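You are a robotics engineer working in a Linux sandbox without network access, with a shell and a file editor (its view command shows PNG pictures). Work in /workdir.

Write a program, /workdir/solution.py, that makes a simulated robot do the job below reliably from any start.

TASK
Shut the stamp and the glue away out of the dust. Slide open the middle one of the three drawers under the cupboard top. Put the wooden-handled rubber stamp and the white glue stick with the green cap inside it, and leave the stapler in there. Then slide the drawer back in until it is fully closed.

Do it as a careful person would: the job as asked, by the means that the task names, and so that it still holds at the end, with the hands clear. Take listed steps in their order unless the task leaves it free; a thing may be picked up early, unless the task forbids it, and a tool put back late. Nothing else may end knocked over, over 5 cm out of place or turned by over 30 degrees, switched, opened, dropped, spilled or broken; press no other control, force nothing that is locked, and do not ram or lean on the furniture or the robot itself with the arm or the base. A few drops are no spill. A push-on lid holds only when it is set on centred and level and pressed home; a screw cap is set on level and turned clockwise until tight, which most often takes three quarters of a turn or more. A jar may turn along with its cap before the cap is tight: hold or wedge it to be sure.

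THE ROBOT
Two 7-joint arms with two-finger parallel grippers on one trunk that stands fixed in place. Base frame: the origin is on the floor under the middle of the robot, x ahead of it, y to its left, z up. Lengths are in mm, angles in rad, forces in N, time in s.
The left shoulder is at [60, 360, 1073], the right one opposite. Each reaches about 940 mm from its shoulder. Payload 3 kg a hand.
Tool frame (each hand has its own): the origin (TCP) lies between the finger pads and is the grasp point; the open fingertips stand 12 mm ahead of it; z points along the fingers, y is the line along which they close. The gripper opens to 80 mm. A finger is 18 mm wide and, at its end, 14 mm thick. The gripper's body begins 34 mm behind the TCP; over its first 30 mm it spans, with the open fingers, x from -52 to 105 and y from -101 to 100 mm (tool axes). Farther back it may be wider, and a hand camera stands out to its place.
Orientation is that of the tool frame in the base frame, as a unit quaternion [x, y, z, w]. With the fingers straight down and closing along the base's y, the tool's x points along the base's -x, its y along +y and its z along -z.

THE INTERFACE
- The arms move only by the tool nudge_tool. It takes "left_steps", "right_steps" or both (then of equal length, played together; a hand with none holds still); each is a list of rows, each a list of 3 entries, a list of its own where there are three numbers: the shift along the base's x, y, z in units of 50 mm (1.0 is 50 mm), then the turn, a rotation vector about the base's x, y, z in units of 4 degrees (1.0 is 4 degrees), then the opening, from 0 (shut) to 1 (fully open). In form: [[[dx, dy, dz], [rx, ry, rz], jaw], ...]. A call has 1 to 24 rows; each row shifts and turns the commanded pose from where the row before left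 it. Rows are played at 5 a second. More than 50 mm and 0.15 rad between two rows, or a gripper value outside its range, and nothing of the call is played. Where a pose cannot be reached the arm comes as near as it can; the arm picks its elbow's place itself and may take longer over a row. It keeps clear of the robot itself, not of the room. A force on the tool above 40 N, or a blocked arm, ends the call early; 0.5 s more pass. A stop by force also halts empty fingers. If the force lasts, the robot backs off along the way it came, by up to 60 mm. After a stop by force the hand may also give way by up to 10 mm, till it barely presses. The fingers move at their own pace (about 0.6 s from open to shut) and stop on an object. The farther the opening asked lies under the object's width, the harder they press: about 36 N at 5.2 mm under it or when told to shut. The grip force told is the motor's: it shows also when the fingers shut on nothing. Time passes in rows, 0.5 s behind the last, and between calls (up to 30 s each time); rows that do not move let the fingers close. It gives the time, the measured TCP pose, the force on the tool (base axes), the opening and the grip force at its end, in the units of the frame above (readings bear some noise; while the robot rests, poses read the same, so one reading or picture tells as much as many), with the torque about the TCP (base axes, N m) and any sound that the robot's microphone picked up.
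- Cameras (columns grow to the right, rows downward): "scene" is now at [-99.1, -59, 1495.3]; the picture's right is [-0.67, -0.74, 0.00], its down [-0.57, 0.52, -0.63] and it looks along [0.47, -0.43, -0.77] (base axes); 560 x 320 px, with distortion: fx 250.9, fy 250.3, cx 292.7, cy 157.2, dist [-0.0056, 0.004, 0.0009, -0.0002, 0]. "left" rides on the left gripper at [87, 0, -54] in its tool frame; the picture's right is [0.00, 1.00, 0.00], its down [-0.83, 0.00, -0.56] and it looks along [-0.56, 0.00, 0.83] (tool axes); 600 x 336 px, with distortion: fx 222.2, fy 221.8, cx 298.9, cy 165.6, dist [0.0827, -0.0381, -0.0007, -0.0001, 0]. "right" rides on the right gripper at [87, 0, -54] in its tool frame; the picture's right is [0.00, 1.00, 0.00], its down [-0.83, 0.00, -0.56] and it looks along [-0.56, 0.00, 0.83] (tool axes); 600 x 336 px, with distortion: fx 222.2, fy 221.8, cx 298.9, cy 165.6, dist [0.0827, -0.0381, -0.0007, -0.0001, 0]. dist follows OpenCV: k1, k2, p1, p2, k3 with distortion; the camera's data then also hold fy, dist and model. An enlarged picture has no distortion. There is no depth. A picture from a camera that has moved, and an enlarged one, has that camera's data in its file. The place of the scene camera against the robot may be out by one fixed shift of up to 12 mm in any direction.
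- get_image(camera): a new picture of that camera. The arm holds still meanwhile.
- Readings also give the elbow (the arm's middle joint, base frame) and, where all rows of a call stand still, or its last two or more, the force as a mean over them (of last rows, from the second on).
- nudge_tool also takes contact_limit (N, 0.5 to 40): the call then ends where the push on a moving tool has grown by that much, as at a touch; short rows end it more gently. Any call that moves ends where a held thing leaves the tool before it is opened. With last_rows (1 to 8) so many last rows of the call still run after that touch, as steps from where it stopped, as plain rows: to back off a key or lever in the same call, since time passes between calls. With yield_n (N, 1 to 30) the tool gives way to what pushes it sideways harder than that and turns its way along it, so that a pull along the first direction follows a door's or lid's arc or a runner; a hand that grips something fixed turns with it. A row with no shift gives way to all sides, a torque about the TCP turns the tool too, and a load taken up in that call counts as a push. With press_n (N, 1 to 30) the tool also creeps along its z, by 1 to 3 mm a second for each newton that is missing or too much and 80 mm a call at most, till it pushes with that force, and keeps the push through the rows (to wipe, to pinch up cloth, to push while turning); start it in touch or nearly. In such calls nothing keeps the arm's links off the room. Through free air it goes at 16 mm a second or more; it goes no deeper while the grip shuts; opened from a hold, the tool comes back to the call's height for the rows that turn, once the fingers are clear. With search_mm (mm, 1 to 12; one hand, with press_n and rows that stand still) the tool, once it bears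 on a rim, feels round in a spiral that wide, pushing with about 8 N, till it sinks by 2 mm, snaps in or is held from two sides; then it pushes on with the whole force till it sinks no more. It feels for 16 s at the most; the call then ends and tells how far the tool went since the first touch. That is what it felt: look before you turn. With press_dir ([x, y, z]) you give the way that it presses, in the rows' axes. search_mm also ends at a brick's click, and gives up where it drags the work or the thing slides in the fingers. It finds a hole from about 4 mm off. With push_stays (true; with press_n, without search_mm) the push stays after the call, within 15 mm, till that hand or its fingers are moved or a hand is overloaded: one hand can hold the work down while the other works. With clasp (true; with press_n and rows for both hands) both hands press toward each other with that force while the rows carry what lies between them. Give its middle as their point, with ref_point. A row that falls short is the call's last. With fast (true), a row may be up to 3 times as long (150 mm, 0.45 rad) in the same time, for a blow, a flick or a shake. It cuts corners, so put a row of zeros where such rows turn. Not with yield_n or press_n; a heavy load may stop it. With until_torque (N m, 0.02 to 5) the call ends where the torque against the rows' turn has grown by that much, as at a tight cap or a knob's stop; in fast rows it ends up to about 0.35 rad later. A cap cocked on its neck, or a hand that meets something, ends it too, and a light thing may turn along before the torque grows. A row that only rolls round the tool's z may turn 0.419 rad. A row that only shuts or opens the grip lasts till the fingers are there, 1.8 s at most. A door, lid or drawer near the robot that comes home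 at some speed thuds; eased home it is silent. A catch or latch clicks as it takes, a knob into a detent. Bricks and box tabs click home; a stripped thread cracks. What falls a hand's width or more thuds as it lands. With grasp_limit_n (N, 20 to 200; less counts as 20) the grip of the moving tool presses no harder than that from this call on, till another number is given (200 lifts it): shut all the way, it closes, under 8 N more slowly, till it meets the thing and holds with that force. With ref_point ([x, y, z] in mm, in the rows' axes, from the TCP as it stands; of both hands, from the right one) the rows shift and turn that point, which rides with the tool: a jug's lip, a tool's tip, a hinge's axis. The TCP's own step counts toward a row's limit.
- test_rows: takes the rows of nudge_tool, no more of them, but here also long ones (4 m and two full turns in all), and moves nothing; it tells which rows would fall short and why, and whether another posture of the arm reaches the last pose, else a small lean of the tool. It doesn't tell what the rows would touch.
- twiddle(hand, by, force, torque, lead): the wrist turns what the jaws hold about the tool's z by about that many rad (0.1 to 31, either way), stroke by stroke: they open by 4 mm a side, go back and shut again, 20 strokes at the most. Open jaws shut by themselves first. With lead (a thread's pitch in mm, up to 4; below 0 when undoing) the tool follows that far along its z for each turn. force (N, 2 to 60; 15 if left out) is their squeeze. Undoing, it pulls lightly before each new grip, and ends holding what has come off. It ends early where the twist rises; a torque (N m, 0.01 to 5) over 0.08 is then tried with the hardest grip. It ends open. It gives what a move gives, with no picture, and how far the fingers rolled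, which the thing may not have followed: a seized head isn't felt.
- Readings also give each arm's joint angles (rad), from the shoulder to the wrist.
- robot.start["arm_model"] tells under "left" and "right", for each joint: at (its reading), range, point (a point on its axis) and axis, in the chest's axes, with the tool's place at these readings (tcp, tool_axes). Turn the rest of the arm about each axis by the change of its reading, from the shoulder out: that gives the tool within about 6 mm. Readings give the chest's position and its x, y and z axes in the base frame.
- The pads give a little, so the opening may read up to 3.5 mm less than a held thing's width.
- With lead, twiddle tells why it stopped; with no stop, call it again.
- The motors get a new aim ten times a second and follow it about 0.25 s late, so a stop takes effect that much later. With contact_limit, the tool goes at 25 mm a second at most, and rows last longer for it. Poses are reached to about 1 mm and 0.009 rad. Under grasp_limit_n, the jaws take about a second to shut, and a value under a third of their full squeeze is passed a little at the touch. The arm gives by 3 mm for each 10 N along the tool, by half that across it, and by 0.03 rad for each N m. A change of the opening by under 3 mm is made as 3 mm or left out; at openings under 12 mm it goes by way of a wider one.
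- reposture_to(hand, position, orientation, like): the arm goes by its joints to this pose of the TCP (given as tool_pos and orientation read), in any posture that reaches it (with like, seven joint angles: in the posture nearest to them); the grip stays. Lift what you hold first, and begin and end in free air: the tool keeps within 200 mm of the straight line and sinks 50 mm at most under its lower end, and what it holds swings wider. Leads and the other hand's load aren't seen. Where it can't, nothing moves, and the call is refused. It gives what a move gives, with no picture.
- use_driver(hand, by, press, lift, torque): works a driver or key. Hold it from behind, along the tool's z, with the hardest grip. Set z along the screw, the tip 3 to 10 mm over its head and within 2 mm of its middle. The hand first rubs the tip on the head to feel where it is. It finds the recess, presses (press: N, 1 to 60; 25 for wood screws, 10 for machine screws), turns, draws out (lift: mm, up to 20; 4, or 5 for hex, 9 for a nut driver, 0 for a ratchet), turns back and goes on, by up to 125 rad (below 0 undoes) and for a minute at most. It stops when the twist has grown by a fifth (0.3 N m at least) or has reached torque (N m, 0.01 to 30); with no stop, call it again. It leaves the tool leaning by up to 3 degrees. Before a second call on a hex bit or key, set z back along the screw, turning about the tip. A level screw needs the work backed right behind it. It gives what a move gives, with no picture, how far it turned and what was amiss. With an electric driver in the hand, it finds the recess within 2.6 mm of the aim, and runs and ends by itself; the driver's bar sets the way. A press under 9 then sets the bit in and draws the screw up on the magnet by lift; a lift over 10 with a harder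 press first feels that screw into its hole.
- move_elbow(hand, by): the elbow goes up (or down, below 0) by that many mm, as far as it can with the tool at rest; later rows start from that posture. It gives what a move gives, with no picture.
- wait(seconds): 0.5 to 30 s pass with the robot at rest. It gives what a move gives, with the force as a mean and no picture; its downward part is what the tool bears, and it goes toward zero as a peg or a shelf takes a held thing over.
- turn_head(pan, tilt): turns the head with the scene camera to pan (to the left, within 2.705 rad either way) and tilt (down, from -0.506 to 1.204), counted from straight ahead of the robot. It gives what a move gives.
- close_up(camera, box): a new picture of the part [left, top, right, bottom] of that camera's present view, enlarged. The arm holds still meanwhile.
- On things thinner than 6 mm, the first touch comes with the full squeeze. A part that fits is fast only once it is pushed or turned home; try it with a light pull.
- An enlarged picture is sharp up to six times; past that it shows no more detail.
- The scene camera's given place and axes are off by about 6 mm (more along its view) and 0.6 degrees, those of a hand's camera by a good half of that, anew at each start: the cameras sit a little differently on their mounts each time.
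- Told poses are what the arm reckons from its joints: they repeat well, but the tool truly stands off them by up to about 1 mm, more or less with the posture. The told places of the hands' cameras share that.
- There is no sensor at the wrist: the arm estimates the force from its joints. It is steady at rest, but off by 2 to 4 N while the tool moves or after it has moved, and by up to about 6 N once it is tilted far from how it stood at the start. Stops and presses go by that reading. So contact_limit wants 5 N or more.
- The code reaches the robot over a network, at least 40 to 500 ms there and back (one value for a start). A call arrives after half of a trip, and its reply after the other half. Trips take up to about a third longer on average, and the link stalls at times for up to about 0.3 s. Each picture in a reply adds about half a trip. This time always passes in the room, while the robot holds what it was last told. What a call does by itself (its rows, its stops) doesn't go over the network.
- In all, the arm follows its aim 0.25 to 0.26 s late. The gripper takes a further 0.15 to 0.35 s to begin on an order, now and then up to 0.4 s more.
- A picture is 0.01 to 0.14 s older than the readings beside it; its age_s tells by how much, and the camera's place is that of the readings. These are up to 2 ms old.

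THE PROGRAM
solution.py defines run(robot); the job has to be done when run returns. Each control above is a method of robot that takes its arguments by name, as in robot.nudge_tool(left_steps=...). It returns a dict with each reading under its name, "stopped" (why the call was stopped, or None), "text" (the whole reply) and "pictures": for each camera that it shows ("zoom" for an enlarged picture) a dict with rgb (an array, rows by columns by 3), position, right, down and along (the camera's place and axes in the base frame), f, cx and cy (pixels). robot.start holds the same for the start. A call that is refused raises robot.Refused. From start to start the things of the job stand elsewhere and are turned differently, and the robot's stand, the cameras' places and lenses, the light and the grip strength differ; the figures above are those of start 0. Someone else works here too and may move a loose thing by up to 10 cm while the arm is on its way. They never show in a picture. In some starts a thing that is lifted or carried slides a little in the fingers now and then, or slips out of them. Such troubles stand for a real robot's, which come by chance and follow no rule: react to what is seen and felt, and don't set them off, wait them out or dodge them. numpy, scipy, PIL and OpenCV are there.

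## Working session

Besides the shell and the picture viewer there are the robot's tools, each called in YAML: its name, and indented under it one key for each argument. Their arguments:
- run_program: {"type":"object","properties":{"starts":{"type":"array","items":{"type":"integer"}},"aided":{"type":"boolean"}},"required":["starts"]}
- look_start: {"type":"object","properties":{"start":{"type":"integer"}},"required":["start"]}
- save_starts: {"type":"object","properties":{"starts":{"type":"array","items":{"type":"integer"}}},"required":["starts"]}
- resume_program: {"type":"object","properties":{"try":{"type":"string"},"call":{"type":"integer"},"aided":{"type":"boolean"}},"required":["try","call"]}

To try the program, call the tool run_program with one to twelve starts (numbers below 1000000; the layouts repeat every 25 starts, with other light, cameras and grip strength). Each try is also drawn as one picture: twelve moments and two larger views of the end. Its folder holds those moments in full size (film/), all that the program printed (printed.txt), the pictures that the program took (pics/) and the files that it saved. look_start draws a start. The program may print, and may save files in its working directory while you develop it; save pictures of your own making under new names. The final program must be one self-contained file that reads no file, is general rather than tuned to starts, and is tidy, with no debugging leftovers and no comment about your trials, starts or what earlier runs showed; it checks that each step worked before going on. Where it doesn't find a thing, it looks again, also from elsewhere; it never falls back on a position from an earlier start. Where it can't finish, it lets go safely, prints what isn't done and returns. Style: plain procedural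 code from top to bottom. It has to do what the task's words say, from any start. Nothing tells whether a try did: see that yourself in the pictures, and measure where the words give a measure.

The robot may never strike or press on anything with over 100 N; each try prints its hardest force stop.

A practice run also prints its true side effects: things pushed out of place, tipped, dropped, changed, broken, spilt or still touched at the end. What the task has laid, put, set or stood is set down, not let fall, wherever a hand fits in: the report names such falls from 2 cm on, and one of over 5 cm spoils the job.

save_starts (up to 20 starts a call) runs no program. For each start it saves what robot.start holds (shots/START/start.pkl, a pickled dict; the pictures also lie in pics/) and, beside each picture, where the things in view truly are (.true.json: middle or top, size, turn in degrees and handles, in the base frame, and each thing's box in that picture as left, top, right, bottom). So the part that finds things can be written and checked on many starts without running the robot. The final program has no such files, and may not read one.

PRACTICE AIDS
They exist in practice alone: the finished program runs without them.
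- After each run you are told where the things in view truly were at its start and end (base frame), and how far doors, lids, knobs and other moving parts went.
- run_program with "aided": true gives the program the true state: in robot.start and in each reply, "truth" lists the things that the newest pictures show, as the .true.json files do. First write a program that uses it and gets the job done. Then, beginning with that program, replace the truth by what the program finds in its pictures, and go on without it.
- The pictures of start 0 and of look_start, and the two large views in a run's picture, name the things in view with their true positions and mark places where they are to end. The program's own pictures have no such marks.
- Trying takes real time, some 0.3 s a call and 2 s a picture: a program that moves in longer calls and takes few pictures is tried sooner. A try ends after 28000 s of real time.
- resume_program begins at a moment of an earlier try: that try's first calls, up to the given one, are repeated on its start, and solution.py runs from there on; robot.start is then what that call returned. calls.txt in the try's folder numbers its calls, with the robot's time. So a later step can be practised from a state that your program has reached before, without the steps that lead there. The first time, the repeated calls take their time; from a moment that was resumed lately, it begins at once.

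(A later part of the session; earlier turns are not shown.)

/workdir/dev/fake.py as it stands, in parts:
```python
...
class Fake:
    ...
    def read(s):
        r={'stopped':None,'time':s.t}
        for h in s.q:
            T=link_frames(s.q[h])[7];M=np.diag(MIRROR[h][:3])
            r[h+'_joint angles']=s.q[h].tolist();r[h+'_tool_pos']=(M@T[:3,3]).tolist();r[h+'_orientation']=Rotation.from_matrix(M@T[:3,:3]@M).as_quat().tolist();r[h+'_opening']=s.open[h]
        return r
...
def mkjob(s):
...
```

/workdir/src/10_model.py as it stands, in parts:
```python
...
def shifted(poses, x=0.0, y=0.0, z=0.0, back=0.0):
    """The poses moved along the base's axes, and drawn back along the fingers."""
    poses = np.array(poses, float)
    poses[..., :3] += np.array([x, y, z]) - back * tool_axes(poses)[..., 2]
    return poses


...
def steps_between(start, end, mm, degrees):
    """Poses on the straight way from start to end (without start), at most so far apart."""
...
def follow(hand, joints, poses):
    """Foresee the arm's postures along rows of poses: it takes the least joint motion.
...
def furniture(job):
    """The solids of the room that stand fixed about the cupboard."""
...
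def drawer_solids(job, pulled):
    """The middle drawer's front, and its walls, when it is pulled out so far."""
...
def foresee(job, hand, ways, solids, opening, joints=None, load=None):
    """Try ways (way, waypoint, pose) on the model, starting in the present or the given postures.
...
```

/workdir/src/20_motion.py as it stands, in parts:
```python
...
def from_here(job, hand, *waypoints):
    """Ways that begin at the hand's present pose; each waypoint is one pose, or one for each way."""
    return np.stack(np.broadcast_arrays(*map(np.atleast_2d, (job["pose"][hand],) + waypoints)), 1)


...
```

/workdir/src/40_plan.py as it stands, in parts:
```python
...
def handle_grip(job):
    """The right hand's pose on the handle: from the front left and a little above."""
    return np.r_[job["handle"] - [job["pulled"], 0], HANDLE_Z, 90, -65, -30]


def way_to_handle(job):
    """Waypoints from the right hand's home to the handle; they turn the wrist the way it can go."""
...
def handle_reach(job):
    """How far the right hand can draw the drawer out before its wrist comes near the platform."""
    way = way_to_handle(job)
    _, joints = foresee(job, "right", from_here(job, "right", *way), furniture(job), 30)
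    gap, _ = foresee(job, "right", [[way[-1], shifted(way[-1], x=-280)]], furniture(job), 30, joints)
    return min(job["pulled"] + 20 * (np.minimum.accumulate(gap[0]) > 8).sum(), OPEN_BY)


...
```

```bash
cd /workdir; cat src/40_plan.py; cat dev/fake.py; cat dev/t2.py; cat dev/cam.py; cat dev/mp.py
```

```text
# ---------------------------------------------------------------- what stands about

SHAPE = {"glue": np.array([(0, 0, z, 13) for z in range(12, 86, 12)], float),
         "stamp": np.array([(x, y, 9, 10) for x in (-23, 0, 23) for y in (-8, 8)]
                           + [(0, 0, 38, 11), (0, 0, 62, 16)], float)}


def thing_balls(name, place):
    """Balls (x, y, z, radius) that cover a thing at place = (x, y, z of its foot, yaw)."""
    turned = Rotation.from_euler("z", place[3], degrees=True).apply(SHAPE[name][:, :3])
    return np.c_[turned + place[:3], SHAPE[name][:, 3]]


def all_solids(job, without=None):
    """Everything that the arms have to keep clear of."""
    solids = furniture(job) + drawer_solids(job, job["pulled"]) + job["clutter"]
    if job["stapler"] is not None:
        solids.append(job["stapler"] - np.eye(8)[0] * job["pulled"])
    for name, place in job["place"].items():
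        if name != without:
            solids += [post(x, y, (z - r, z + r), r) for x, y, z, r in thing_balls(name, place)]
    return solids


# ---------------------------------------------------------------- the drawer

def handle_grip(job):
    """The right hand's pose on the handle: from the front left and a little above."""
    return np.r_[job["handle"] - [job["pulled"], 0], HANDLE_Z, 90, -65, -30]


def way_to_handle(job):
    """Waypoints from the right hand's home to the handle; they turn the wrist the way it can go."""
    grip = handle_grip(job)
    before = shifted(grip, back=40)
    above = shifted(before, x=-5, y=20, z=130)
    turned = np.r_[max(grip[0] - 40, 450), grip[1] + 50, 960, 90, 0, -30]
    return [turned, above, before, grip]


def handle_reach(job):
    """How far the right hand can draw the drawer out before its wrist comes near the platform."""
    way = way_to_handle(job)
    _, joints = foresee(job, "right", from_here(job, "right", *way), furniture(job), 30)
    gap, _ = foresee(job, "right", [[way[-1], shifted(way[-1], x=-280)]], furniture(job), 30, joints)
    return min(job["pulled"] + 20 * (np.minimum.accumulate(gap[0]) > 8).sum(), OPEN_BY)


def slide(job, hand, pulled):
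    """Slide the held drawer gently till it is out so far. True if nothing stopped it."""
    start = job["pose"][hand]
    stroke = job["pulled"] - pulled
    count = int(abs(stroke) / 7) + 4
    eased = (1 - np.cos(np.linspace(0, np.pi, count + 1)[1:])) / 2
    done = drive(job, hand, [shifted(start, x=stroke * part) for part in eased], 0)
    job["pulled"] -= job["pose"][hand][0] - start[0]
    return done


def slide_by_handle(job, pulled):
    """Take the handle with the right hand, slide the drawer till it is out so far, and let go."""
    travel(job, "right", HOME["right"])
    way = way_to_handle(job)
    gap, _ = foresee(job, "right", from_here(job, "right", *way), furniture(job), 30)
    if gap.min() < 0:
        raise GiveUp("the right hand cannot reach the handle")
    go(job, "right", way[:-1], 30)
    drive(job, "right", way[-1:], 30, mm=6, contact_limit=12)
    if 6 < set_fingers(job, "right", 0) < 14:
        slide(job, "right", pulled)
        if pulled == 0:
            drive(job, "right", [shifted(job["pose"]["right"], x=8)], 0, mm=1, contact_limit=12)
    set_fingers(job, "right", 30)
    way = way_to_handle(job)
    go(job, "right", [shifted(job["pose"]["right"], back=40)], 30, mm=12)
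    go(job, "right", [way[1], way[0], HOME["right"]], 30)


def slide_by_front(job, pulled):
    """Pinch the drawer's front from above with the left hand, slide it so far out, and let go."""
    travel(job, "right", PARK["right"])
    travel(job, "left", HOME["left"])
    x = job["handle"][0] - job["pulled"] + np.mean(PANEL_X)
    grips = np.array([(x, job["handle"][1] + y, PANEL_Z + z, yaw, 0, -tilt * np.sign(yaw))
                      for z in (-5, 0) for y in (0, 50) for tilt in (0, 12) for yaw in (-90, 90)])
    ends = shifted(grips, x=job["pulled"] - pulled)
    ways = from_here(job, "left", shifted(grips, z=170), grips, ends, shifted(ends, z=170), HOME["left"])
    gap, _ = foresee(job, "left", ways, furniture(job) + job["clutter"] + standing_solids(job), 50)
    best = (np.minimum(gap.min(1), 10) - 0.3 * np.arange(len(grips))).argmax()
    if gap[best].min() < 2:
        raise GiveUp("the left hand cannot reach the drawer's front")
    go(job, "left", [ways[best, 1], shifted(grips[best], z=35)], 50)
    drive(job, "left", [grips[best]], 50, mm=6, contact_limit=10)
    if 13 < set_fingers(job, "left", 0) < 23:
        slide(job, "left", pulled)
    set_fingers(job, "left", 50)
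    go(job, "left", [shifted(job["pose"]["left"], z=170), HOME["left"]], 50)
    travel(job, "left", PARK["left"])


def standing_solids(job):
    return [post(x, y, (z - r, z + r), r) for name, place in job["place"].items() for x, y, z, r in thing_balls(name, place)]


# ---------------------------------------------------------------- planning a pick and a place

LOOK_BACK = 95
GRASP_OPENING = 76


def grasp_choices(job, name):
    """The grasps of a thing that the right hand can get to, with their gaps and postures."""
    x, y, z, _ = job["place"][name]
    grasps = np.array([(x, y, z + GRIP_Z[name], yaw, 0, tilt)
                       for tilt in (0, 10, -10, 20, -20, 30, -30, 40, -40, 50, -50) for yaw in range(-90, 241, 15)], float)
    ways = from_here(job, "right", shifted(grasps, back=LOOK_BACK, z=40), shifted(grasps, back=LOOK_BACK), grasps)
    gap, joints = foresee(job, "right", ways, all_solids(job, name), GRASP_OPENING)
    gap = gap.min(1)
    return grasps[gap > MIN_GAP], gap[gap > MIN_GAP], joints[gap > MIN_GAP]


def drawer_spots(job, name):
    """Where in the open drawer a thing might be stood, as (x, y, z, the hand's yaw)."""
    left, middle = job["handle"][0] - job["pulled"], job["handle"][1]
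    return np.array([(left + x, middle + y, FLOOR_Z, yaw) for x in (110, 145, 177, 210, 245)
                     for y in (-60, -52, 52, 60) for yaw in (-90, 0, 75, 90, 105, 180)], float)


def carried_balls(name, place, grasps):
    """The balls of a thing in the tool frame of each grasp."""
    balls = thing_balls(name, place)
    centres = (balls[None, :, :3] - grasps[:, None, :3]) @ tool_axes(grasps)
    return np.concatenate([centres, np.broadcast_to(balls[None, :, 3:], centres.shape[:2] + (1,))], 2)


def plan_carry(job, name, grasps, grasp_gaps, joints, spots, spot_costs):
    """The best way to carry a thing from one of the grasps to one of the spots, or None."""
    place, solids = job["place"][name], all_solids(job, name)
    which, where = (index.ravel() for index in np.indices((len(grasps), len(spots))))
    goals = np.c_[spots[where, :2], spots[where, 2] + grasps[which, 2] - place[2], spots[where, 3], grasps[which, 4:]]
    load = carried_balls(name, place, grasps)[which]
    opening = WIDTH[name] + 18
    hand = np.vstack([BALLS[BALL_LINK == 7, 1:], finger_balls(opening)])
    riding = np.concatenate([np.tile(hand, (len(goals), 1, 1)), load], 1)
    lifted = shifted(goals, z=0)
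    centres = lifted[:, None, :3] + riding[..., :3] @ tool_axes(goals).swapaxes(1, 2)
    fit = gaps(centres, riding[..., 3], solids)
    cost = (spot_costs[where] + 0.35 * np.abs(grasps[which, 5]) + 0.02 * np.abs(goals[:, 3] - grasps[which, 3])
            - 0.5 * np.minimum(grasp_gaps[which], 25))
    order = np.argsort(cost - np.minimum(fit, 15))
    order = order[fit[order] > MIN_GAP]
    for first in range(0, min(len(order), 1200), 150):
        pick = order[first:first + 150]
        start, goal = grasps[which[pick]], goals[pick]
        up = shifted(start, z=TOP_Z + 100 - place[2])
        over = np.c_[goal[:, :2], up[:, 2], goal[:, 3:]]
        ways = np.stack([start, up, over, goal], 1)
        gap, _ = foresee(job, "right", ways, solids, opening, joints[which[pick]], load[pick])
        gap = gap.min(1)
        if gap.max() > MIN_GAP:
            best = np.where(gap > MIN_GAP, cost[pick] - np.minimum(gap, 15), np.inf).argmin()
            print("plan", name, ways[best, 0], ways[best, -1], gap[best], grasp_gaps[which[pick[best]]], first)
            return ways[best]
    return None
import time,json,glob,pickle
for f in ('10_model','20_motion','40_plan'): exec(open(f'/workdir/src/{f}.py').read())
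np.set_printoptions(precision=1,suppress=True,linewidth=220)
def LOG(*a): pass
class Fake:
    def __init__(s,d):
        s.q={h:np.array(d[h+'_joint angles']) for h in ('left','right')};s.open={'left':80,'right':80};s.t=0
    def read(s):
        r={'stopped':None,'time':s.t}
        for h in s.q:
            T=link_frames(s.q[h])[7];M=np.diag(MIRROR[h][:3])
            r[h+'_joint angles']=s.q[h].tolist();r[h+'_tool_pos']=(M@T[:3,3]).tolist();r[h+'_orientation']=Rotation.from_matrix(M@T[:3,:3]@M).as_quat().tolist();r[h+'_opening']=s.open[h]
        return r
    def nudge_tool(s,left_steps=None,right_steps=None,**k):
        h='left' if left_steps else 'right';rows=left_steps or right_steps
        r=s.read();p=np.array(r[h+'_tool_pos']);R=Rotation.from_quat(r[h+'_orientation'])
        for d,w,j in rows:
            assert np.linalg.norm(d)<=1 and np.linalg.norm(w)*4<8.59
            p=p+np.array(d)*50;R=Rotation.from_rotvec(np.array(w)*4,degrees=True)*R
            a=Rotation.from_matrix(R.as_matrix()@FINGERS_DOWN).as_euler('ZXY',degrees=True)*[1,1,-1]
            s.q[h]=follow(h,s.q[h][None],[np.r_[p,a][None]])[0][0,0]
            s.open[h]=j*80 if j else (10 if h=='right' else 18);s.t+=.2
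        return s.read()
def truth_of(s):
    T={}
    for f in glob.glob(f'/workdir/shots/{s}/pics/*.true.json'):
        for t in json.load(open(f))['things']:
            if 'centre' in t: T[t['name']]=t
    return T
def mkjob(s):
    d=pickle.load(open(f'/workdir/shots/{s}/start.pkl','rb'));T=truth_of(s);rb=Fake(d)
    h=np.array(T['middle cupboard drawer']['handles'][0][:2])
    job={'robot':rb,'state':rb.read(),'pose':{},'handle':h,'pulled':0,'stapler':box((h[0]+110,h[0]+260),(h[1]-19,h[1]+19),(649,708)),
      'clutter':[box((h[0]+82,h[0]+140),(h[1]-100,h[1]+50),(800,872))],
      'place':{n:np.r_[T[m]['centre'][:2],800,T[m]['yaw']] for n,m in (('stamp','rubber stamp'),('glue','glue stick'))}}
    for hd in ('left','right'): job['pose'][hd]=measured_pose(job,hd,np.zeros(6))
    return job
exec(open('/workdir/dev/fake.py').read())
for s in range(20):
    job=mkjob(s);t=time.time()
    try:
        go(job,'left',[PARK['left']],80);go(job,'right',[HOME['right']],80)
        far=handle_reach(job);slide_by_handle(job,far)
        if far<270: slide_by_front(job,OPEN_BY)
        travel(job,'right',HOME['right'])
        print(s,job['handle'],far,job['pulled'],np.round(job['state']['right_joint angles'],2),round(time.time()-t,1),job['robot'].t)
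        for n in ('stamp','glue'):
            g,gg,q=grasp_choices(job,n);sp=drawer_spots(job,n)
            w=plan_carry(job,n,g,gg,q,sp,np.zeros(len(sp))) if len(g) else None
            if w is None: print('   NO',n,len(g),job['place'][n],np.abs(g[:,5]).min() if len(g) else '')
            else: job['place'][n]=np.r_[w[-1,:2],FLOOR_Z,job['place'][n][3]+w[-1,3]-w[0,3]]
        if far<270: slide_by_front(job,far)
        slide_by_handle(job,0)
        print('   t',round(time.time()-t,1))
    except GiveUp as e: print(s,'GIVEUP',e)
import numpy as np, cv2, pickle
def load(f): return pickle.load(open(f,'rb'))['pic']
def K(p): return np.array([[p['f'],0,p['cx']],[0,p.get('fy',p['f']),p['cy']],[0,0,1.]])
def D(p): return np.array(p.get('dist',[0,0,0,0,0]),float)
def A(p): return np.array([p['right'],p['down'],p['along']],float)
def ray(p,u,v):
    n=cv2.undistortPointsIter(np.array([[[u,v]]],float),K(p),D(p),None,None,(3,50,1e-9))[0,0]
    d=A(p).T@np.array([n[0],n[1],1]); return d/np.linalg.norm(d)
def hit(p,u,v,ax,val):
    d=ray(p,u,v); o=np.array(p['position']); return o+d*(val-o[ax])/d[ax]
def proj(p,X):
    c=(np.atleast_2d(X)-p['position'])@A(p).T
    return cv2.projectPoints(c.astype(float),np.zeros(3),np.zeros(3),K(p),D(p))[0][:,0]
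def tri(obs):
    M=np.zeros((3,3));b=np.zeros(3)
    for p,u,v in obs:
        d=ray(p,u,v);P=np.eye(3)-np.outer(d,d);M+=P;b+=P@p['position']
    return np.linalg.solve(M,b)
import sys,cv2,numpy as np,pickle
out=sys.argv[1]; cols=int(sys.argv[2]); sc=float(sys.argv[3]); ims=[]
for f in sys.argv[4:]:
    im = pickle.load(open(f,'rb'))['pic']['rgb'][:,:,::-1] if f.endswith('.pkl') else cv2.imread(f)
    im=cv2.resize(im,None,fx=sc,fy=sc,interpolation=cv2.INTER_CUBIC)
    cv2.putText(im,f.split('/')[-1],(5,15),0,0.5,(0,255,255),1); ims.append(im)
H=max(i.shape[0] for i in ims)+4; W=max(i.shape[1] for i in ims)+4
ims=[cv2.copyMakeBorder(i,0,H-i.shape[0],0,W-i.shape[1],0) for i in ims]
while len(ims)%cols: ims.append(np.zeros_like(ims[0]))
cv2.imwrite(out,np.vstack([np.hstack(ims[i:i+cols]) for i in range(0,len(ims),cols)]))
```

View /workdir/start0/pics/000_scene.png

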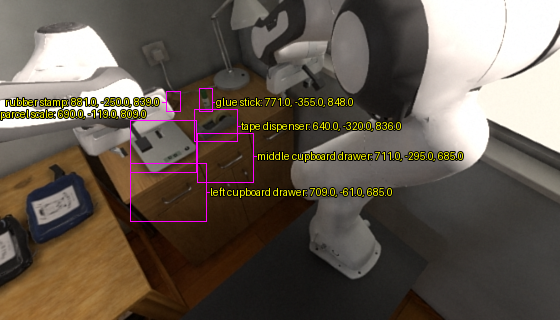

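```bash
cd /workdir; cat dev/lib0.py; cat dev/e4.py; ls runs/007_start9 runs/007_start9/pics | head -80; cat shots/0/pics/000_scene.true.json | head -c 3000
```

```text
import numpy as np, pickle, cv2
from scipy.spatial.transform import Rotation as Rot
S = {}
def upd(r):
    S['r'] = r
    return r
def pose(hand):
    r = S['r']
    return np.array(r[hand+'_tool_pos'], float), Rot.from_quat(r[hand+'_orientation']).as_matrix()
DOWN = np.diag([-1.0, 1.0, -1.0])
def rz(d): return Rot.from_euler('z', d, degrees=True).as_matrix()
def ry(d): return Rot.from_euler('y', d, degrees=True).as_matrix()
def rx(d): return Rot.from_euler('x', d, degrees=True).as_matrix()
def rows_to(p0, R0, p1, R1, jaw, step=40, turn=0.13):
    d = np.asarray(p1, float)-p0
    w = Rot.from_matrix(R1@R0.T).as_rotvec()
    n = max(1, int(np.ceil(max(np.linalg.norm(d)/step, np.linalg.norm(w)/turn))))
    return [[(d/n/50).tolist(), (np.degrees(w)/n/4).tolist(), jaw] for _ in range(n)]
def move(robot, hand, p, R=None, jaw=1.0, step=40, turn=0.13, **kw):
    p0, R0 = pose(hand)
    if R is None: R = R0
    rows = rows_to(p0, R0, p, R, jaw, step, turn)
    for i in range(0, len(rows), 24):
        r = upd(robot.nudge_tool(**{hand+'_steps': rows[i:i+24]}, **kw))
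        if r['stopped']: break
    p1, R1 = pose(hand)
    print('move', hand, np.round(p,1), '->', p1, 'ang', round(np.degrees(Rot.from_matrix(R1@R.T).magnitude()),2), r['stopped'], 'F', r[hand+'_ft_force'], 'open', r[hand+'_opening'], 'q', r[hand+'_joint angles'], 't', r['time'])
    return r
def snap(robot, cam, name, box=None):
    r = robot.get_image(camera=cam) if box is None else robot.close_up(camera=cam, box=box)
    pic = r['pictures'][cam if box is None else 'zoom']
    pickle.dump({'pic':pic,'truth':r.get('truth'), 'r':{k:v for k,v in S['r'].items() if k!='pictures'}}, open(name+'.pkl','wb'))
    return pic
def truth(r, name):
    t = r['truth']
    if isinstance(t, dict): t = t['things']
    for a in t:
        if a['name']==name: return a
def zoom_at(robot,cam,name,X,half):
    p=snap(robot,cam,name+'_full')
    c=(np.array(X)-p['position'])@np.array([p['right'],p['down'],p['along']]).T
    u=p['cx']+p['f']*c[0]/c[2];v=p['cy']+p['f']*c[1]/c[2];w=p['f']*half/c[2]
    H,W=p['rgb'].shape[:2]
    snap(robot,cam,name,box=[max(0,int(u-w*1.78)),max(0,int(v-w)),min(W,int(u+w*1.78)),min(H,int(v+w))])
def run(robot):
    r = upd(robot.start)
    h = np.array(truth(r,'middle cupboard drawer')['handles'][0])
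    st=np.array(truth(r,'rubber stamp')['centre']); gl=np.array(truth(r,'glue stick')['centre'])
    move(robot,'left',[380,300,1100])
    move(robot,'right',[400,-200,1100])
    move(robot,'right',[380,-150,1100], rz(90)@DOWN)
    move(robot,'left',[380,140,1085], rx(-56)@rz(-90)@DOWN)
    zoom_at(robot,'left','h0',[380,-150,1140],75)
    move(robot,'right',[380,-150,1100], DOWN)
    zoom_at(robot,'left','h1',[360,-150,1140],75)
    move(robot,'left',[380,300,1100],DOWN)
    move(robot,'right',[380,-300,1100])
    move(robot,'left',[500,30,1000],rz(-34)@ry(-35)@DOWN)
    move(robot,'left',[500,30,875],rz(-34)@ry(-40)@DOWN)
    zoom_at(robot,'left','st0',st,50)
    zoom_at(robot,'left','gl',gl,60)
    move(robot,'left',[530,60,950],rz(-58)@ry(-30)@DOWN)
    zoom_at(robot,'left','st1',st,55)
    move(robot,'left',[380,300,1100],DOWN)
    move(robot,'right',[470,-100,1000], DOWN)
    move(robot,'right',st+[0,0,120], DOWN)
    zoom_at(robot,'right','st2',st,55)
    move(robot,'right',st+[0,0,26], DOWN,step=20)
    snap(robot,'right','g0')
    move(robot,'right',st+[0,0,26], DOWN,jaw=0); upd(robot.wait(seconds=1))
    move(robot,'right',st+[0,0,60], DOWN,jaw=0,step=10)
    snap(robot,'right','g1'); print(truth(S['r'],'rubber stamp'))
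    r=move(robot,'right',st+[0,0,34], DOWN,jaw=0,step=10)
    r=move(robot,'right',st+[0,0,15], DOWN,jaw=0,step=1,contact_limit=6); print(r['text'])
    move(robot,'right',pose('right')[0], DOWN,jaw=1); upd(robot.wait(seconds=1))
    move(robot,'right',st+[0,0,150], DOWN)
    for p,R in [([700,-200,1000],DOWN),([700,-200,1000],rz(-90)@DOWN),([450,-250,900],rz(-90)@DOWN),([450,-250,1000],rz(90)@DOWN),([600,-150,1050],rz(170)@DOWN),([800,-100,1020],ry(-30)@rz(180)@DOWN),([880,-100,1000],ry(-40)@rz(180)@DOWN),([450,-200,950],rz(90)@DOWN),([350,-300,1200],DOWN)]:
        move(robot,'right',p,R)
runs/007_start9:
calls.txt
film
film.png
g0.pkl
g1.pkl
gl.pkl
gl_full.pkl
h0.pkl
h0_full.pkl
h1.pkl
h1_full.pkl
pics
printed.txt
solution.py
st0.pkl
st0_full.pkl
st1.pkl
st1_full.pkl
st2.pkl
st2_full.pkl

runs/007_start9/pics:
000_left.json
000_left.png
000_right.json
000_right.png
000_scene.json
000_scene.png
006_left.json
006_left.png
007_zoom.json
007_zoom.png
010_left.json
010_left.png
011_zoom.json
011_zoom.png
018_left.json
018_left.png
019_zoom.json
019_zoom.png
020_left.json
020_left.png
021_zoom.json
021_zoom.png
023_left.json
023_left.png
025_zoom.json
025_zoom.png
030_right.json
030_right.png
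031_zoom.json
031_zoom.png
033_right.json
033_right.png
038_right.json
038_right.png
{"time_s": 0.0, "things": [{"name": "middle cupboard drawer", "centre": [711.0, -295.0, 685.0], "handles": [[529.0, -295.0, 705.0]], "moves": "slides", "axis": [-1.0, 0.0, 0.0], "now": 0.0, "shut_open": [0.0, 290.0], "box": [197, 133, 253, 182]}, {"name": "rubber stamp", "centre": [881.0, -250.0, 839.0], "size": [62.0, 32.0, 78.0], "yaw": 127.0, "tilt": 0, "foot_top_z": [800.0, 878.0], "handles": [[881.0, -250.0, 861.0]], "box": [166, 91, 180, 111]}, {"name": "glue stick", "centre": [771.0, -355.0, 848.0], "size": [25.0, 24.0, 97.0], "yaw": -155.0, "tilt": 0, "foot_top_z": [800.0, 897.0], "box": [199, 88, 212, 111]}, {"name": "parcel scale tare button", "centre": [604.0, -174.0, 819.0], "handles": [[604.0, -174.0, 821.0]], "moves": "slides", "axis": [0.0, 0.0, -1.0], "now": -0.0, "shut_open": [0.0, 2.0]}, {"name": "parcel scale", "centre": [690.0, -119.0, 809.0], "size": [170.0, 220.0, 18.0], "yaw": -90.0, "tilt": 0, "foot_top_z": [800.0, 818.0], "box": [130, 120, 196, 172]}, {"name": "tape dispenser", "centre": [640.0, -320.0, 836.0], "size": [150.0, 58.0, 72.0], "yaw": -90.0, "tilt": 0, "foot_top_z": [800.0, 872.0], "box": [194, 109, 237, 141]}, {"name": "left cupboard drawer", "centre": [709.0, -61.0, 685.0], "handles": [[529.0, -64.0, 705.0]], "moves": "slides", "axis": [-1.0, 0.0, 0.0], "now": 0.0, "shut_open": [0.0, 290.0], "box": [130, 163, 206, 221]}]}
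```

```bash
cd /workdir; ls runs/003_start0 runs/004_start15 runs/005_start15 runs/006_start9 | grep -v pics | tr '\n' ' '; python3 dev/mp.py dev/m0.png 3 0.9 runs/007_start9/{st0_full,st0,gl,st1,st2_full,st2,g0,g1,h0}.pkl
```

```text
runs/003_start0: calls.txt film film.png printed.txt r0.pkl r1.pkl r1z.pkl r2.pkl r3.pkl r4.pkl r5.pkl r6.pkl r6z.pkl s_down.pkl s_mid.pkl s_zoom.pkl solution.py  runs/004_start15: calls.txt film film.png h0.pkl h1.pkl h2.pkl h3.pkl h3r.pkl h4.pkl printed.txt s0.pkl s2.pkl s4.pkl solution.py  runs/005_start15: calls.txt film film.png printed.txt r0.pkl r1.pkl r2.pkl r3.pkl r4.pkl r5.pkl r6.pkl s0.pkl s1.pkl s2.pkl solution.py  runs/006_start9: calls.txt film film.png h0.pkl h0_full.pkl h1.pkl h1_full.pkl printed.txt solution.py st0_full.pkl 
```

View /workdir/dev/m0.png

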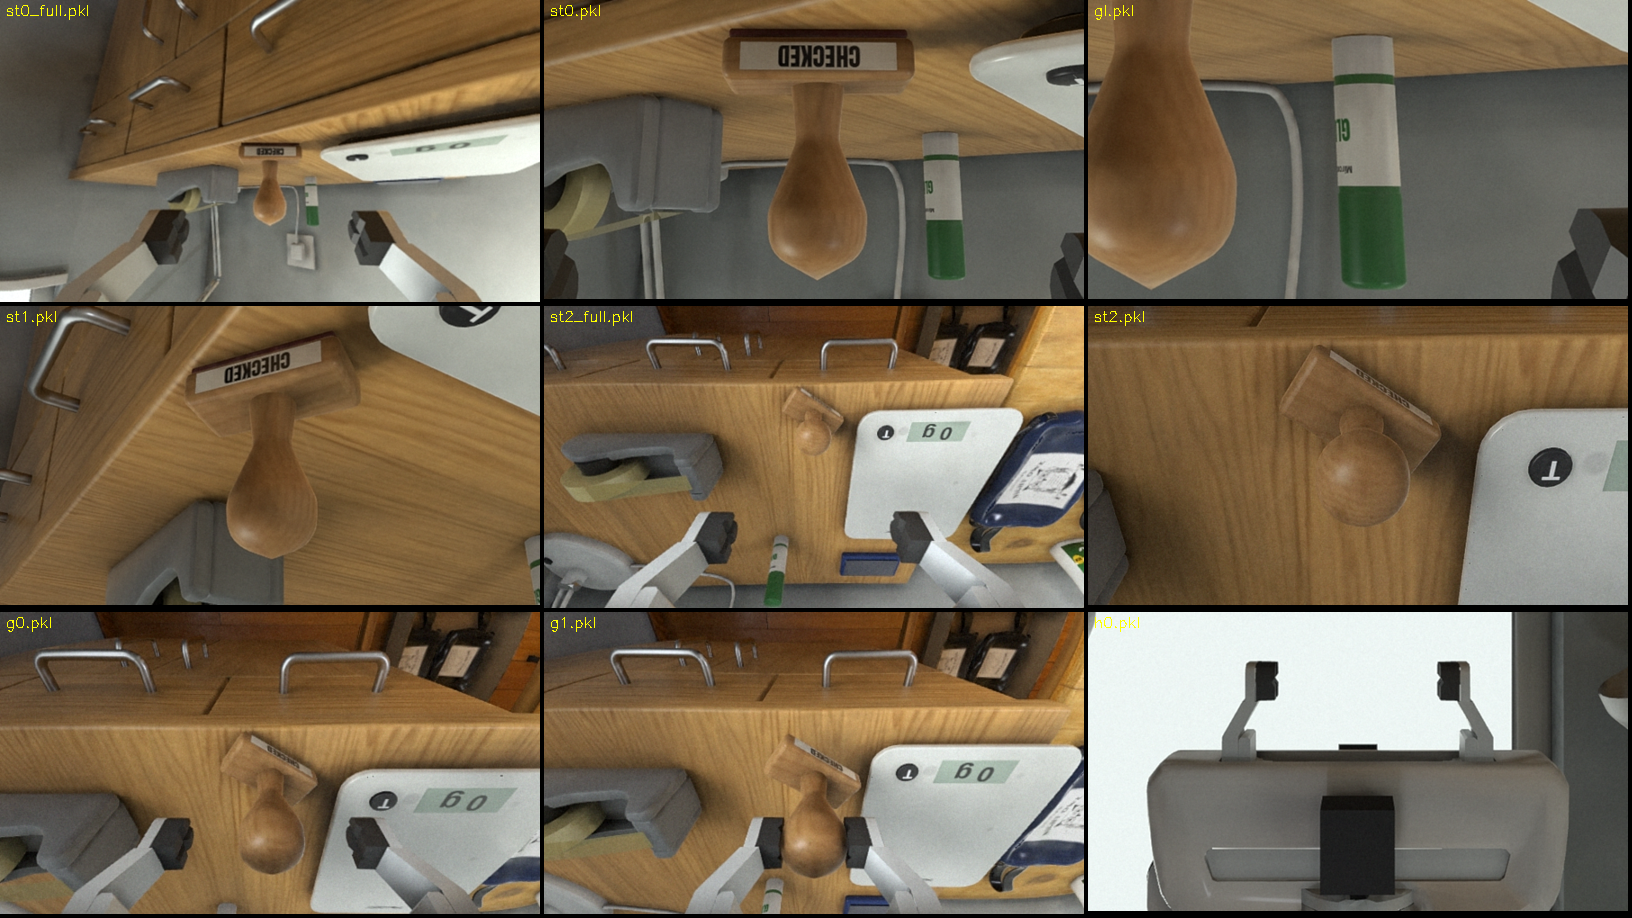

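```bash
cd /workdir; cat > dev/t3.py <<'EOF'
exec(open('/workdir/dev/fake.py').read())
for s in (0,2,9,15):
    job=mkjob(s)
    go(job,'left',[PARK['left']],80);go(job,'right',[HOME['right']],80)
    print(s,job['handle'],np.round(job['state']['right_joint angles'],2), handle_reach(job))
    for pulled in (0,job['handle'][0]-430,job['handle'][0]-410,job['handle'][0]-390):
        job['pulled']=pulled
        way=way_to_handle(job)
        gap,q=foresee(job,'right',from_here(job,'right',*way),furniture(job),30)
        print(pulled,gap.min(),gap.argmin(),gap.shape,np.round(q*100)/100*10)
        if s==0: print(gap)
EOF
python3 dev/t3.py; python3 - <<'EOF'
exec(open('/workdir/dev/fake.py').read())
for s in range(20):
    j=mkjob(s);print(s,j['handle'],{k:v[[0,1,3]]-np.r_[j['handle'],0] for k,v in j['place'].items()})
EOF
```

```text
0 [ 529. -295.] [-0.2 -0.5  0.5  2.5  0.3  1.1  0.1] 140
0 10.5628662109375 32 (1, 33) [[  0.    8.1   3.5  24.  -22.8  14.1  11.9]]
[[60.  60.  60.  60.  60.  60.  60.  60.  60.  60.  60.  60.  60.  60.  60.  60.  60.  60.  60.  60.  60.  60.  60.  60.  59.5 48.6 40.4 38.1 37.5 41.4 42.  26.3 10.6]]
99.0 26.925613403320312 30 (1, 33) [[ -0.6   8.4   4.9  26.2 -22.4  16.3  13. ]]
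[[60.  60.  60.  60.  60.  60.  60.  60.  60.  60.  60.  60.  60.  60.  60.  60.  60.  60.  60.  60.  60.  60.  60.  60.  60.  58.2 47.9 39.  32.2 28.  26.9 31.4 38.8]]
119.0 -60.0 21 (1, 33) [[ -0.6   8.5   5.1  26.5 -22.2  16.7  13.3]]
[[ 60.  60.  60.  60.  60.  60.  60.  60.  60.  60.  60.  60.  60.  60.  60.  60.  60.  60.  60.  60.  60. -60. -60. -60. -60. -60. -60. -60. -60. -60. -60. -60. -60.]]
139.0 -60.0 19 (1, 33) [[ -0.5   8.7   5.3  26.9 -22.   17.1  13.7]]
[[ 60.  60.  60.  60.  60.  60.  60.  60.  60.  60.  60.  60.  60.  60.  60.  60.  60.  60.  60. -60. -60. -60. -60. -60. -60. -60. -60. -60. -60. -60. -60. -60. -60.]]
2 [ 579. -245.] [ 0.1 -0.4  0.2  2.5  0.1  1.   0.3] 180
0 10.5628662109375 32 (1, 33) [[  3.8   8.1   0.8  21.9 -20.8  11.8  11.8]]
149.0 27.08441162109375 30 (1, 33) [[  3.6   7.7   2.9  25.2 -20.   14.3  13.7]]
169.0 17.879074096679688 30 (1, 33) [[  3.8   7.7   3.1  25.6 -19.7  14.5  14. ]]
189.0 9.529285430908203 31 (1, 33) [[  3.9   7.7   3.3  25.9 -19.4  14.8  14.4]]
9 [ 529. -195.] [ 0.1 -0.4  0.2  2.5  0.1  1.   0.3] 140
0 10.5628662109375 32 (1, 33) [[  5.1   8.    1.1  22.4 -19.4  12.3  12.1]]
99.0 27.08441162109375 30 (1, 33) [[  5.4   7.7   2.4  24.3 -18.5  13.7  13.4]]
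119.0 17.879074096679688 30 (1, 33) [[  5.6   7.7   2.6  24.6 -18.2  13.9  13.7]]
139.0 9.529285430908203 31 (1, 33) [[  5.8   7.7   2.8  24.9 -17.9  14.1  14. ]]
15 [ 679. -245.] [ 0.1 -0.4  0.2  2.5  0.1  1.   0.3] 278
0 10.5628662109375 32 (1, 33) [[  4.4   9.3  -0.7  18.9 -20.4   9.8  10.6]]
249.0 27.08441162109375 30 (1, 33) [[  3.8   7.6   2.8  25.2 -19.9  14.2  13.8]]
269.0 17.879074096679688 30 (1, 33) [[  3.9   7.7   3.   25.5 -19.6  14.5  14.1]]
289.0 9.529285430908203 31 (1, 33) [[  4.1   7.7   3.2  25.8 -19.3  14.7  14.4]]
0 [ 529. -295.] {'stamp': array([352.,  45., 127.]), 'glue': array([ 242.,  -60., -155.])}
1 [ 529. -295.] {'stamp': array([198., -91.,  16.]), 'glue': array([319.,  -6.,  29.])}
2 [ 579. -245.] {'stamp': array([ 351.,  137., -148.]), 'glue': array([302.,   8., -34.])}
3 [ 629. -295.] {'stamp': array([ 282.,  -48., -132.]), 'glue': array([ 207.,  -25., -141.])}
4 [ 529. -195.] {'stamp': array([ 174.,  149., -134.]), 'glue': array([246., 172.,  41.])}
5 [ 529. -195.] {'stamp': array([ 220.,  -75., -131.]), 'glue': array([ 325., -100., -102.])}
6 [ 529. -145.] {'stamp': array([202., -47., -98.]), 'glue': array([ 101.,  181., -140.])}
7 [ 579. -145.] {'stamp': array([ 244.,   17., -168.]), 'glue': array([ 315.,   37., -149.])}
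8 [ 529. -145.] {'stamp': array([208.,  52., -39.]), 'glue': array([ 309.,    1., -140.])}
9 [ 529. -195.] {'stamp': array([  56.,  168., -125.]), 'glue': array([296., 111., -40.])}
10 [ 579. -245.] {'stamp': array([282., -26., -28.]), 'glue': array([346.,  30., -81.])}
11 [ 529. -195.] {'stamp': array([277.,  28.,  80.]), 'glue': array([248., -87., -53.])}
12 [ 529. -295.] {'stamp': array([407.,  44.,  68.]), 'glue': array([190.,  33.,  68.])}
13 [ 529. -245.] {'stamp': array([224.,  73., 144.]), 'glue': array([149., 102., -59.])}
14 [ 529. -295.] {'stamp': array([283., -16., -11.]), 'glue': array([ 335., -122.,   90.])}
15 [ 679. -245.] {'stamp': array([223., -11., -72.]), 'glue': array([  89.,   92., -109.])}
16 [ 629. -195.] {'stamp': array([205., 122., 157.]), 'glue': array([  76.,  107., -178.])}
17 [ 579. -245.] {'stamp': array([339., 170., 140.]), 'glue': array([ 193., -125.,  -95.])}
18 [ 579. -195.] {'stamp': array([286.,  86., -93.]), 'glue': array([192., -33.,  78.])}
19 [ 529. -145.] {'stamp': array([268., -16., -92.]), 'glue': array([216.,  44.,  65.])}
```

```bash
cd /workdir; cat > dev/t3.py <<'EOF'
exec(open('/workdir/dev/fake.py').read())
np.set_printoptions(precision=2)
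job=mkjob(0)
go(job,'left',[PARK['left']],80);go(job,'right',[HOME['right']],80)
job['pulled']=140
ways=from_here(job,'right',*way_to_handle(job))
poses = [pose for i in range(ways.shape[1] - 1) for pose in steps_between(ways[:, i], ways[:, i + 1], 20, 7)]
p,r=follow('right',np.array([job['state']['right_joint angles']]),poses)
for a,b,c in zip(poses,p[0],r[0]): print(np.round(a[0]),b,c)
EOF
python3 dev/t3.py
```

```text
[ 441. -222. 1053.    6.    0.   -2.] [-0.16 -0.44  0.48  2.52  0.23  1.07  0.04] True
[ 441. -224. 1046.   13.    0.   -4.] [-0.15 -0.41  0.47  2.5   0.21  1.09 -0.05] True
[ 442. -225. 1039.   19.    0.   -6.] [-0.15 -0.37  0.46  2.49  0.17  1.11 -0.14] True
[ 443. -227. 1031.   26.    0.   -9.] [-0.14 -0.33  0.46  2.47  0.14  1.12 -0.23] True
[ 444. -229. 1024.   32.    0.  -11.] [-0.13 -0.3   0.46  2.46  0.09  1.14 -0.31] True
[ 444. -231. 1017.   39.    0.  -13.] [-0.13 -0.27  0.47  2.45  0.04  1.15 -0.38] True
[ 445. -232. 1010.   45.    0.  -15.] [-0.12 -0.24  0.47  2.44 -0.01  1.15 -0.46] True
[ 446. -234. 1003.   51.    0.  -17.] [-0.12 -0.22  0.48  2.44 -0.06  1.15 -0.52] True
[ 446. -236.  996.   58.    0.  -19.] [-0.11 -0.19  0.49  2.44 -0.12  1.15 -0.58] True
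[ 447. -238.  989.   64.    0.  -21.] [-0.1  -0.17  0.5   2.44 -0.18  1.14 -0.64] True
[ 448. -240.  981.   71.    0.  -24.] [-0.1  -0.16  0.51  2.45 -0.25  1.12 -0.7 ] True
[ 449. -241.  974.   77.    0.  -26.] [-0.09 -0.15  0.52  2.47 -0.32  1.1  -0.74] True
[ 449. -243.  967.   84.    0.  -28.] [-0.09 -0.14  0.53  2.49 -0.39  1.07 -0.79] True
[ 450. -245.  960.   90.    0.  -30.] [-0.08 -0.14  0.54  2.52 -0.47  1.03 -0.82] True
[ 440. -246.  949.   90.   -6.  -30.] [-0.09 -0.19  0.56  2.61 -0.53  0.91 -0.7 ] True
[ 431. -247.  938.   90.  -13.  -30.] [-0.1  -0.23  0.58  2.7  -0.63  0.8  -0.56] True
[ 421. -248.  927.   90.  -20.  -30.] [-0.12 -0.26  0.62  2.77 -0.76  0.71 -0.37] True
[ 411. -249.  916.   90.  -26.  -30.] [-0.16 -0.28  0.68  2.83 -0.92  0.64 -0.16] True
[ 401. -250.  905.   90.  -32.  -30.] [-0.21 -0.29  0.76  2.87 -1.1   0.61  0.09] True
[ 392. -251.  894.   90.  -39.  -30.] [-0.26 -0.28  0.85  2.89 -1.29  0.62  0.36] False
[ 382. -252.  883.   90.  -46.  -30.] [-0.29 -0.24  0.94  2.91 -1.44  0.7   0.62] False
[ 372. -253.  872.   90.  -52.  -30.] [-0.31 -0.16  1.04  2.93 -1.56  0.84  0.85] False
[ 362. -254.  861.   90.  -58.  -30.] [-0.33 -0.01  1.12  2.94 -1.65  1.07  1.04] True
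[ 353. -255.  850.   90.  -65.  -30.] [-0.3   0.24  1.13  2.94 -1.73  1.39  1.2 ] False
[ 353. -258.  831.   90.  -65.  -30.] [-0.25  0.38  1.03  2.92 -1.81  1.51  1.24] True
[ 354. -261.  812.   90.  -65.  -30.] [-0.2   0.49  0.94  2.89 -1.87  1.58  1.27] True
[ 355. -264.  794.   90.  -65.  -30.] [-0.15  0.58  0.86  2.87 -1.92  1.64  1.31] True
[ 355. -266.  775.   90.  -65.  -30.] [-0.11  0.66  0.79  2.84 -1.97  1.69  1.33] True
[ 356. -269.  757.   90.  -65.  -30.] [-0.08  0.74  0.72  2.8  -2.02  1.72  1.36] True
[ 357. -272.  738.   90.  -65.  -30.] [-0.05  0.8   0.67  2.77 -2.05  1.75  1.38] True
[ 358. -275.  720.   90.  -65.  -30.] [-0.02  0.87  0.62  2.73 -2.09  1.77  1.4 ] True
[ 373. -285.  712.   90.  -65.  -30.] [-0.04  0.87  0.57  2.71 -2.15  1.74  1.38] True
[ 389. -295.  705.   90.  -65.  -30.] [-0.05  0.87  0.53  2.69 -2.2   1.71  1.37] True
```

```bash
cd /workdir; cat > dev/t3.py <<'EOF'
exec(open('/workdir/dev/fake.py').read())
np.set_printoptions(precision=2)
import itertools
cases=[]
for s in (0,3,6,2,15,16,9):
    job=mkjob(s)
    go(job,'left',[PARK['left']],80);go(job,'right',[HOME['right']],80)
    for p in (0,min(job['handle'][0]-395,278)):
        cases.append((dict(job,pulled=p),s))
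P=np.array(list(itertools.product((450,500,550),(30,90,150),(980,1040),(0,-30,-65),(0,40),(20,80,140),(130,200))),float)
Q4=np.zeros(len(P));Q6=np.full(len(P),9.);G=np.full(len(P),99.)
for job,s in cases:
    grip=handle_grip(job);before=shifted(grip,back=40)
    turned=np.c_[np.maximum(grip[0]-40,P[:,0]),grip[1]+P[:,1],P[:,2],np.full(len(P),90),P[:,3],np.full(len(P),-30)]
    above=np.tile(before,(len(P),1));above[:,0]+=P[:,4]*min(job['pulled']/140,1)-5;above[:,1]+=P[:,5];above[:,2]+=P[:,6]
    ways=from_here(job,'right',turned,above,before)
    tall=[box((job['handle'][0]+40,job['handle'][0]+450),(job['handle'][1]-150,job['handle'][1]+200),(800,900))]
    gap,_=foresee(job,'right',ways,furniture(job)+drawer_solids(job,job['pulled'])+tall,30)
    poses = [pose for i in range(ways.shape[1] - 1) for pose in steps_between(ways[:, i], ways[:, i + 1], 20, 7)]
    p,r=follow('right',np.tile(job['state']['right_joint angles'],(len(P),1)),poses)
    Q4=np.maximum(Q4,p[:,:,3].max(1));Q6=np.minimum(Q6,p[:,:,5].min(1));G=np.minimum(G,gap.min(1))
o=np.argsort(Q4+(G<15)*5-0.1*np.minimum(Q6,0.8))
for i in o[:25]: print(P[i],Q4[i].round(2),Q6[i].round(2),G[i].round(1))
EOF
python3 dev/t3.py
```

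```text
[550. 150. 980.   0.  40. 140. 130.] 2.71 0.92 5.3
[500. 150. 980.   0.  40. 140. 130.] 2.71 0.92 4.7
[550.  90. 980.   0.  40. 140. 130.] 2.71 0.86 4.7
[ 550.  150. 1040.    0.   40.  140.  130.] 2.71 0.93 4.3
[550.  30. 980.   0.  40. 140. 130.] 2.71 0.8 4.1
[500.  90. 980.   0.  40. 140. 130.] 2.71 0.85 3.9
[450. 150. 980.   0.  40. 140. 130.] 2.71 0.91 3.8
[ 550.   90. 1040.    0.   40.  140.  130.] 2.71 0.86 3.6
[ 500.  150. 1040.    0.   40.  140.  130.] 2.71 0.92 3.5
[550. 150. 980. -30.  40. 140. 130.] 2.71 0.95 3.4
[550.  90. 980. -30.  40. 140. 130.] 2.71 0.84 2.6
[450.  90. 980.   0.  40. 140. 130.] 2.71 0.82 2.5
[ 550.  150. 1040.  -30.   40.  140.  130.] 2.71 0.94 2.4
[500. 150. 980. -30.  40. 140. 130.] 2.71 0.93 2.4
[ 500.   90. 1040.    0.   40.  140.  130.] 2.71 0.84 2.4
[ 550.   30. 1040.    0.   40.  140.  130.] 2.71 0.79 2.7
[ 450.  150. 1040.    0.   40.  140.  130.] 2.71 0.9 2.3
[500.  30. 980.   0.  40. 140. 130.] 2.71 0.77 2.9
[ 550.   90. 1040.  -30.   40.  140.  130.] 2.72 0.82 1.4
[550. 150. 980.   0.   0. 140. 130.] 2.72 0.92 5.2
[ 500.  150. 1040.  -30.   40.  140.  130.] 2.72 0.9 1.0
[450. 150. 980. -30.  40. 140. 130.] 2.72 0.88 0.9
[550. 150. 980. -65.  40. 140. 130.] 2.72 1.06 0.8
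[500.  90. 980. -30.  40. 140. 130.] 2.72 0.79 1.2
[500. 150. 980.   0.   0. 140. 130.] 2.72 0.91 4.6
```

```bash
cd /workdir; python3 - <<'EOF'
s=open('dev/t3.py').read()
s=s.replace("(450,500,550),(30,90,150),(980,1040),(0,-30,-65),(0,40),(20,80,140),(130,200)","(480,540),(90,150),(1000,),(0,-30),(-5,-20,-35),(60,100,140),(60,100,130,170)")
s=s.replace("above[:,0]+=P[:,4]*min(job['pulled']/140,1)-5","above[:,0]+=P[:,4]")
s=s.replace("G=np.minimum(G,gap.min(1))","G=np.minimum(G,gap.min(1));print(s,job['pulled'],gap.min(1).max())")
open('dev/t3.py','w').write(s)
EOF
python3 dev/t3.py
```

```text
0 0 41.958282470703125
0 134.0 6.114879608154297
3 0 41.958251953125
3 234.0 8.087849617004395
6 0 41.958282470703125
6 134.0 14.039778709411621
2 0 41.958251953125
2 184.0 14.039778709411621
15 0 41.958251953125
15 278 15.217081069946289
16 0 41.958251953125
16 234.0 14.039778709411621
9 0 41.958282470703125
9 134.0 14.039778709411621
[ 540.  150. 1000.    0.  -35.  140.   60.] 2.7 0.91 4.3
[ 540.  150. 1000.    0.  -20.  140.   60.] 2.7 0.91 5.2
[ 540.  150. 1000.    0.   -5.  140.   60.] 2.7 0.91 6.1
[ 480.  150. 1000.    0.  -35.  140.   60.] 2.7 0.9 3.6
[ 540.   90. 1000.    0.  -35.  140.   60.] 2.7 0.85 3.6
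[ 480.  150. 1000.    0.  -20.  140.   60.] 2.7 0.9 4.6
[ 540.   90. 1000.    0.  -20.  140.   60.] 2.7 0.85 4.6
[ 540.   90. 1000.    0.   -5.  140.   60.] 2.7 0.85 5.5
[ 480.  150. 1000.    0.   -5.  140.   60.] 2.7 0.9 5.5
[ 540.  150. 1000.    0.   -5.  100.   60.] 2.7 0.88 5.4
[ 540.  150. 1000.    0.  -20.  100.   60.] 2.7 0.88 4.5
[ 540.  150. 1000.    0.   -5.  140.  100.] 2.7 0.92 5.4
[ 540.   90. 1000.    0.   -5.  100.   60.] 2.71 0.82 4.7
[ 540.   90. 1000.    0.  -20.  100.   60.] 2.71 0.81 3.8
[ 480.  150. 1000.    0.   -5.  100.   60.] 2.71 0.87 4.6
[ 480.  150. 1000.    0.  -20.  100.   60.] 2.71 0.87 3.7
[ 540.   90. 1000.    0.   -5.  140.  100.] 2.71 0.85 4.7
[ 480.  150. 1000.    0.   -5.  140.  100.] 2.71 0.91 4.6
[ 540.  150. 1000.    0.  -20.  140.  100.] 2.71 0.92 5.2
[ 540.  150. 1000.    0.  -35.  100.   60.] 2.71 0.88 3.1
[ 480.   90. 1000.    0.   -5.  140.   60.] 2.71 0.83 4.4
[ 480.   90. 1000.    0.  -35.  140.   60.] 2.71 0.82 2.5
[ 480.   90. 1000.    0.  -20.  140.   60.] 2.71 0.83 3.5
[ 540.  150. 1000.  -30.  -35.  140.   60.] 2.71 0.94 2.2
[ 540.  150. 1000.  -30.  -20.  140.   60.] 2.71 0.94 3.0
```

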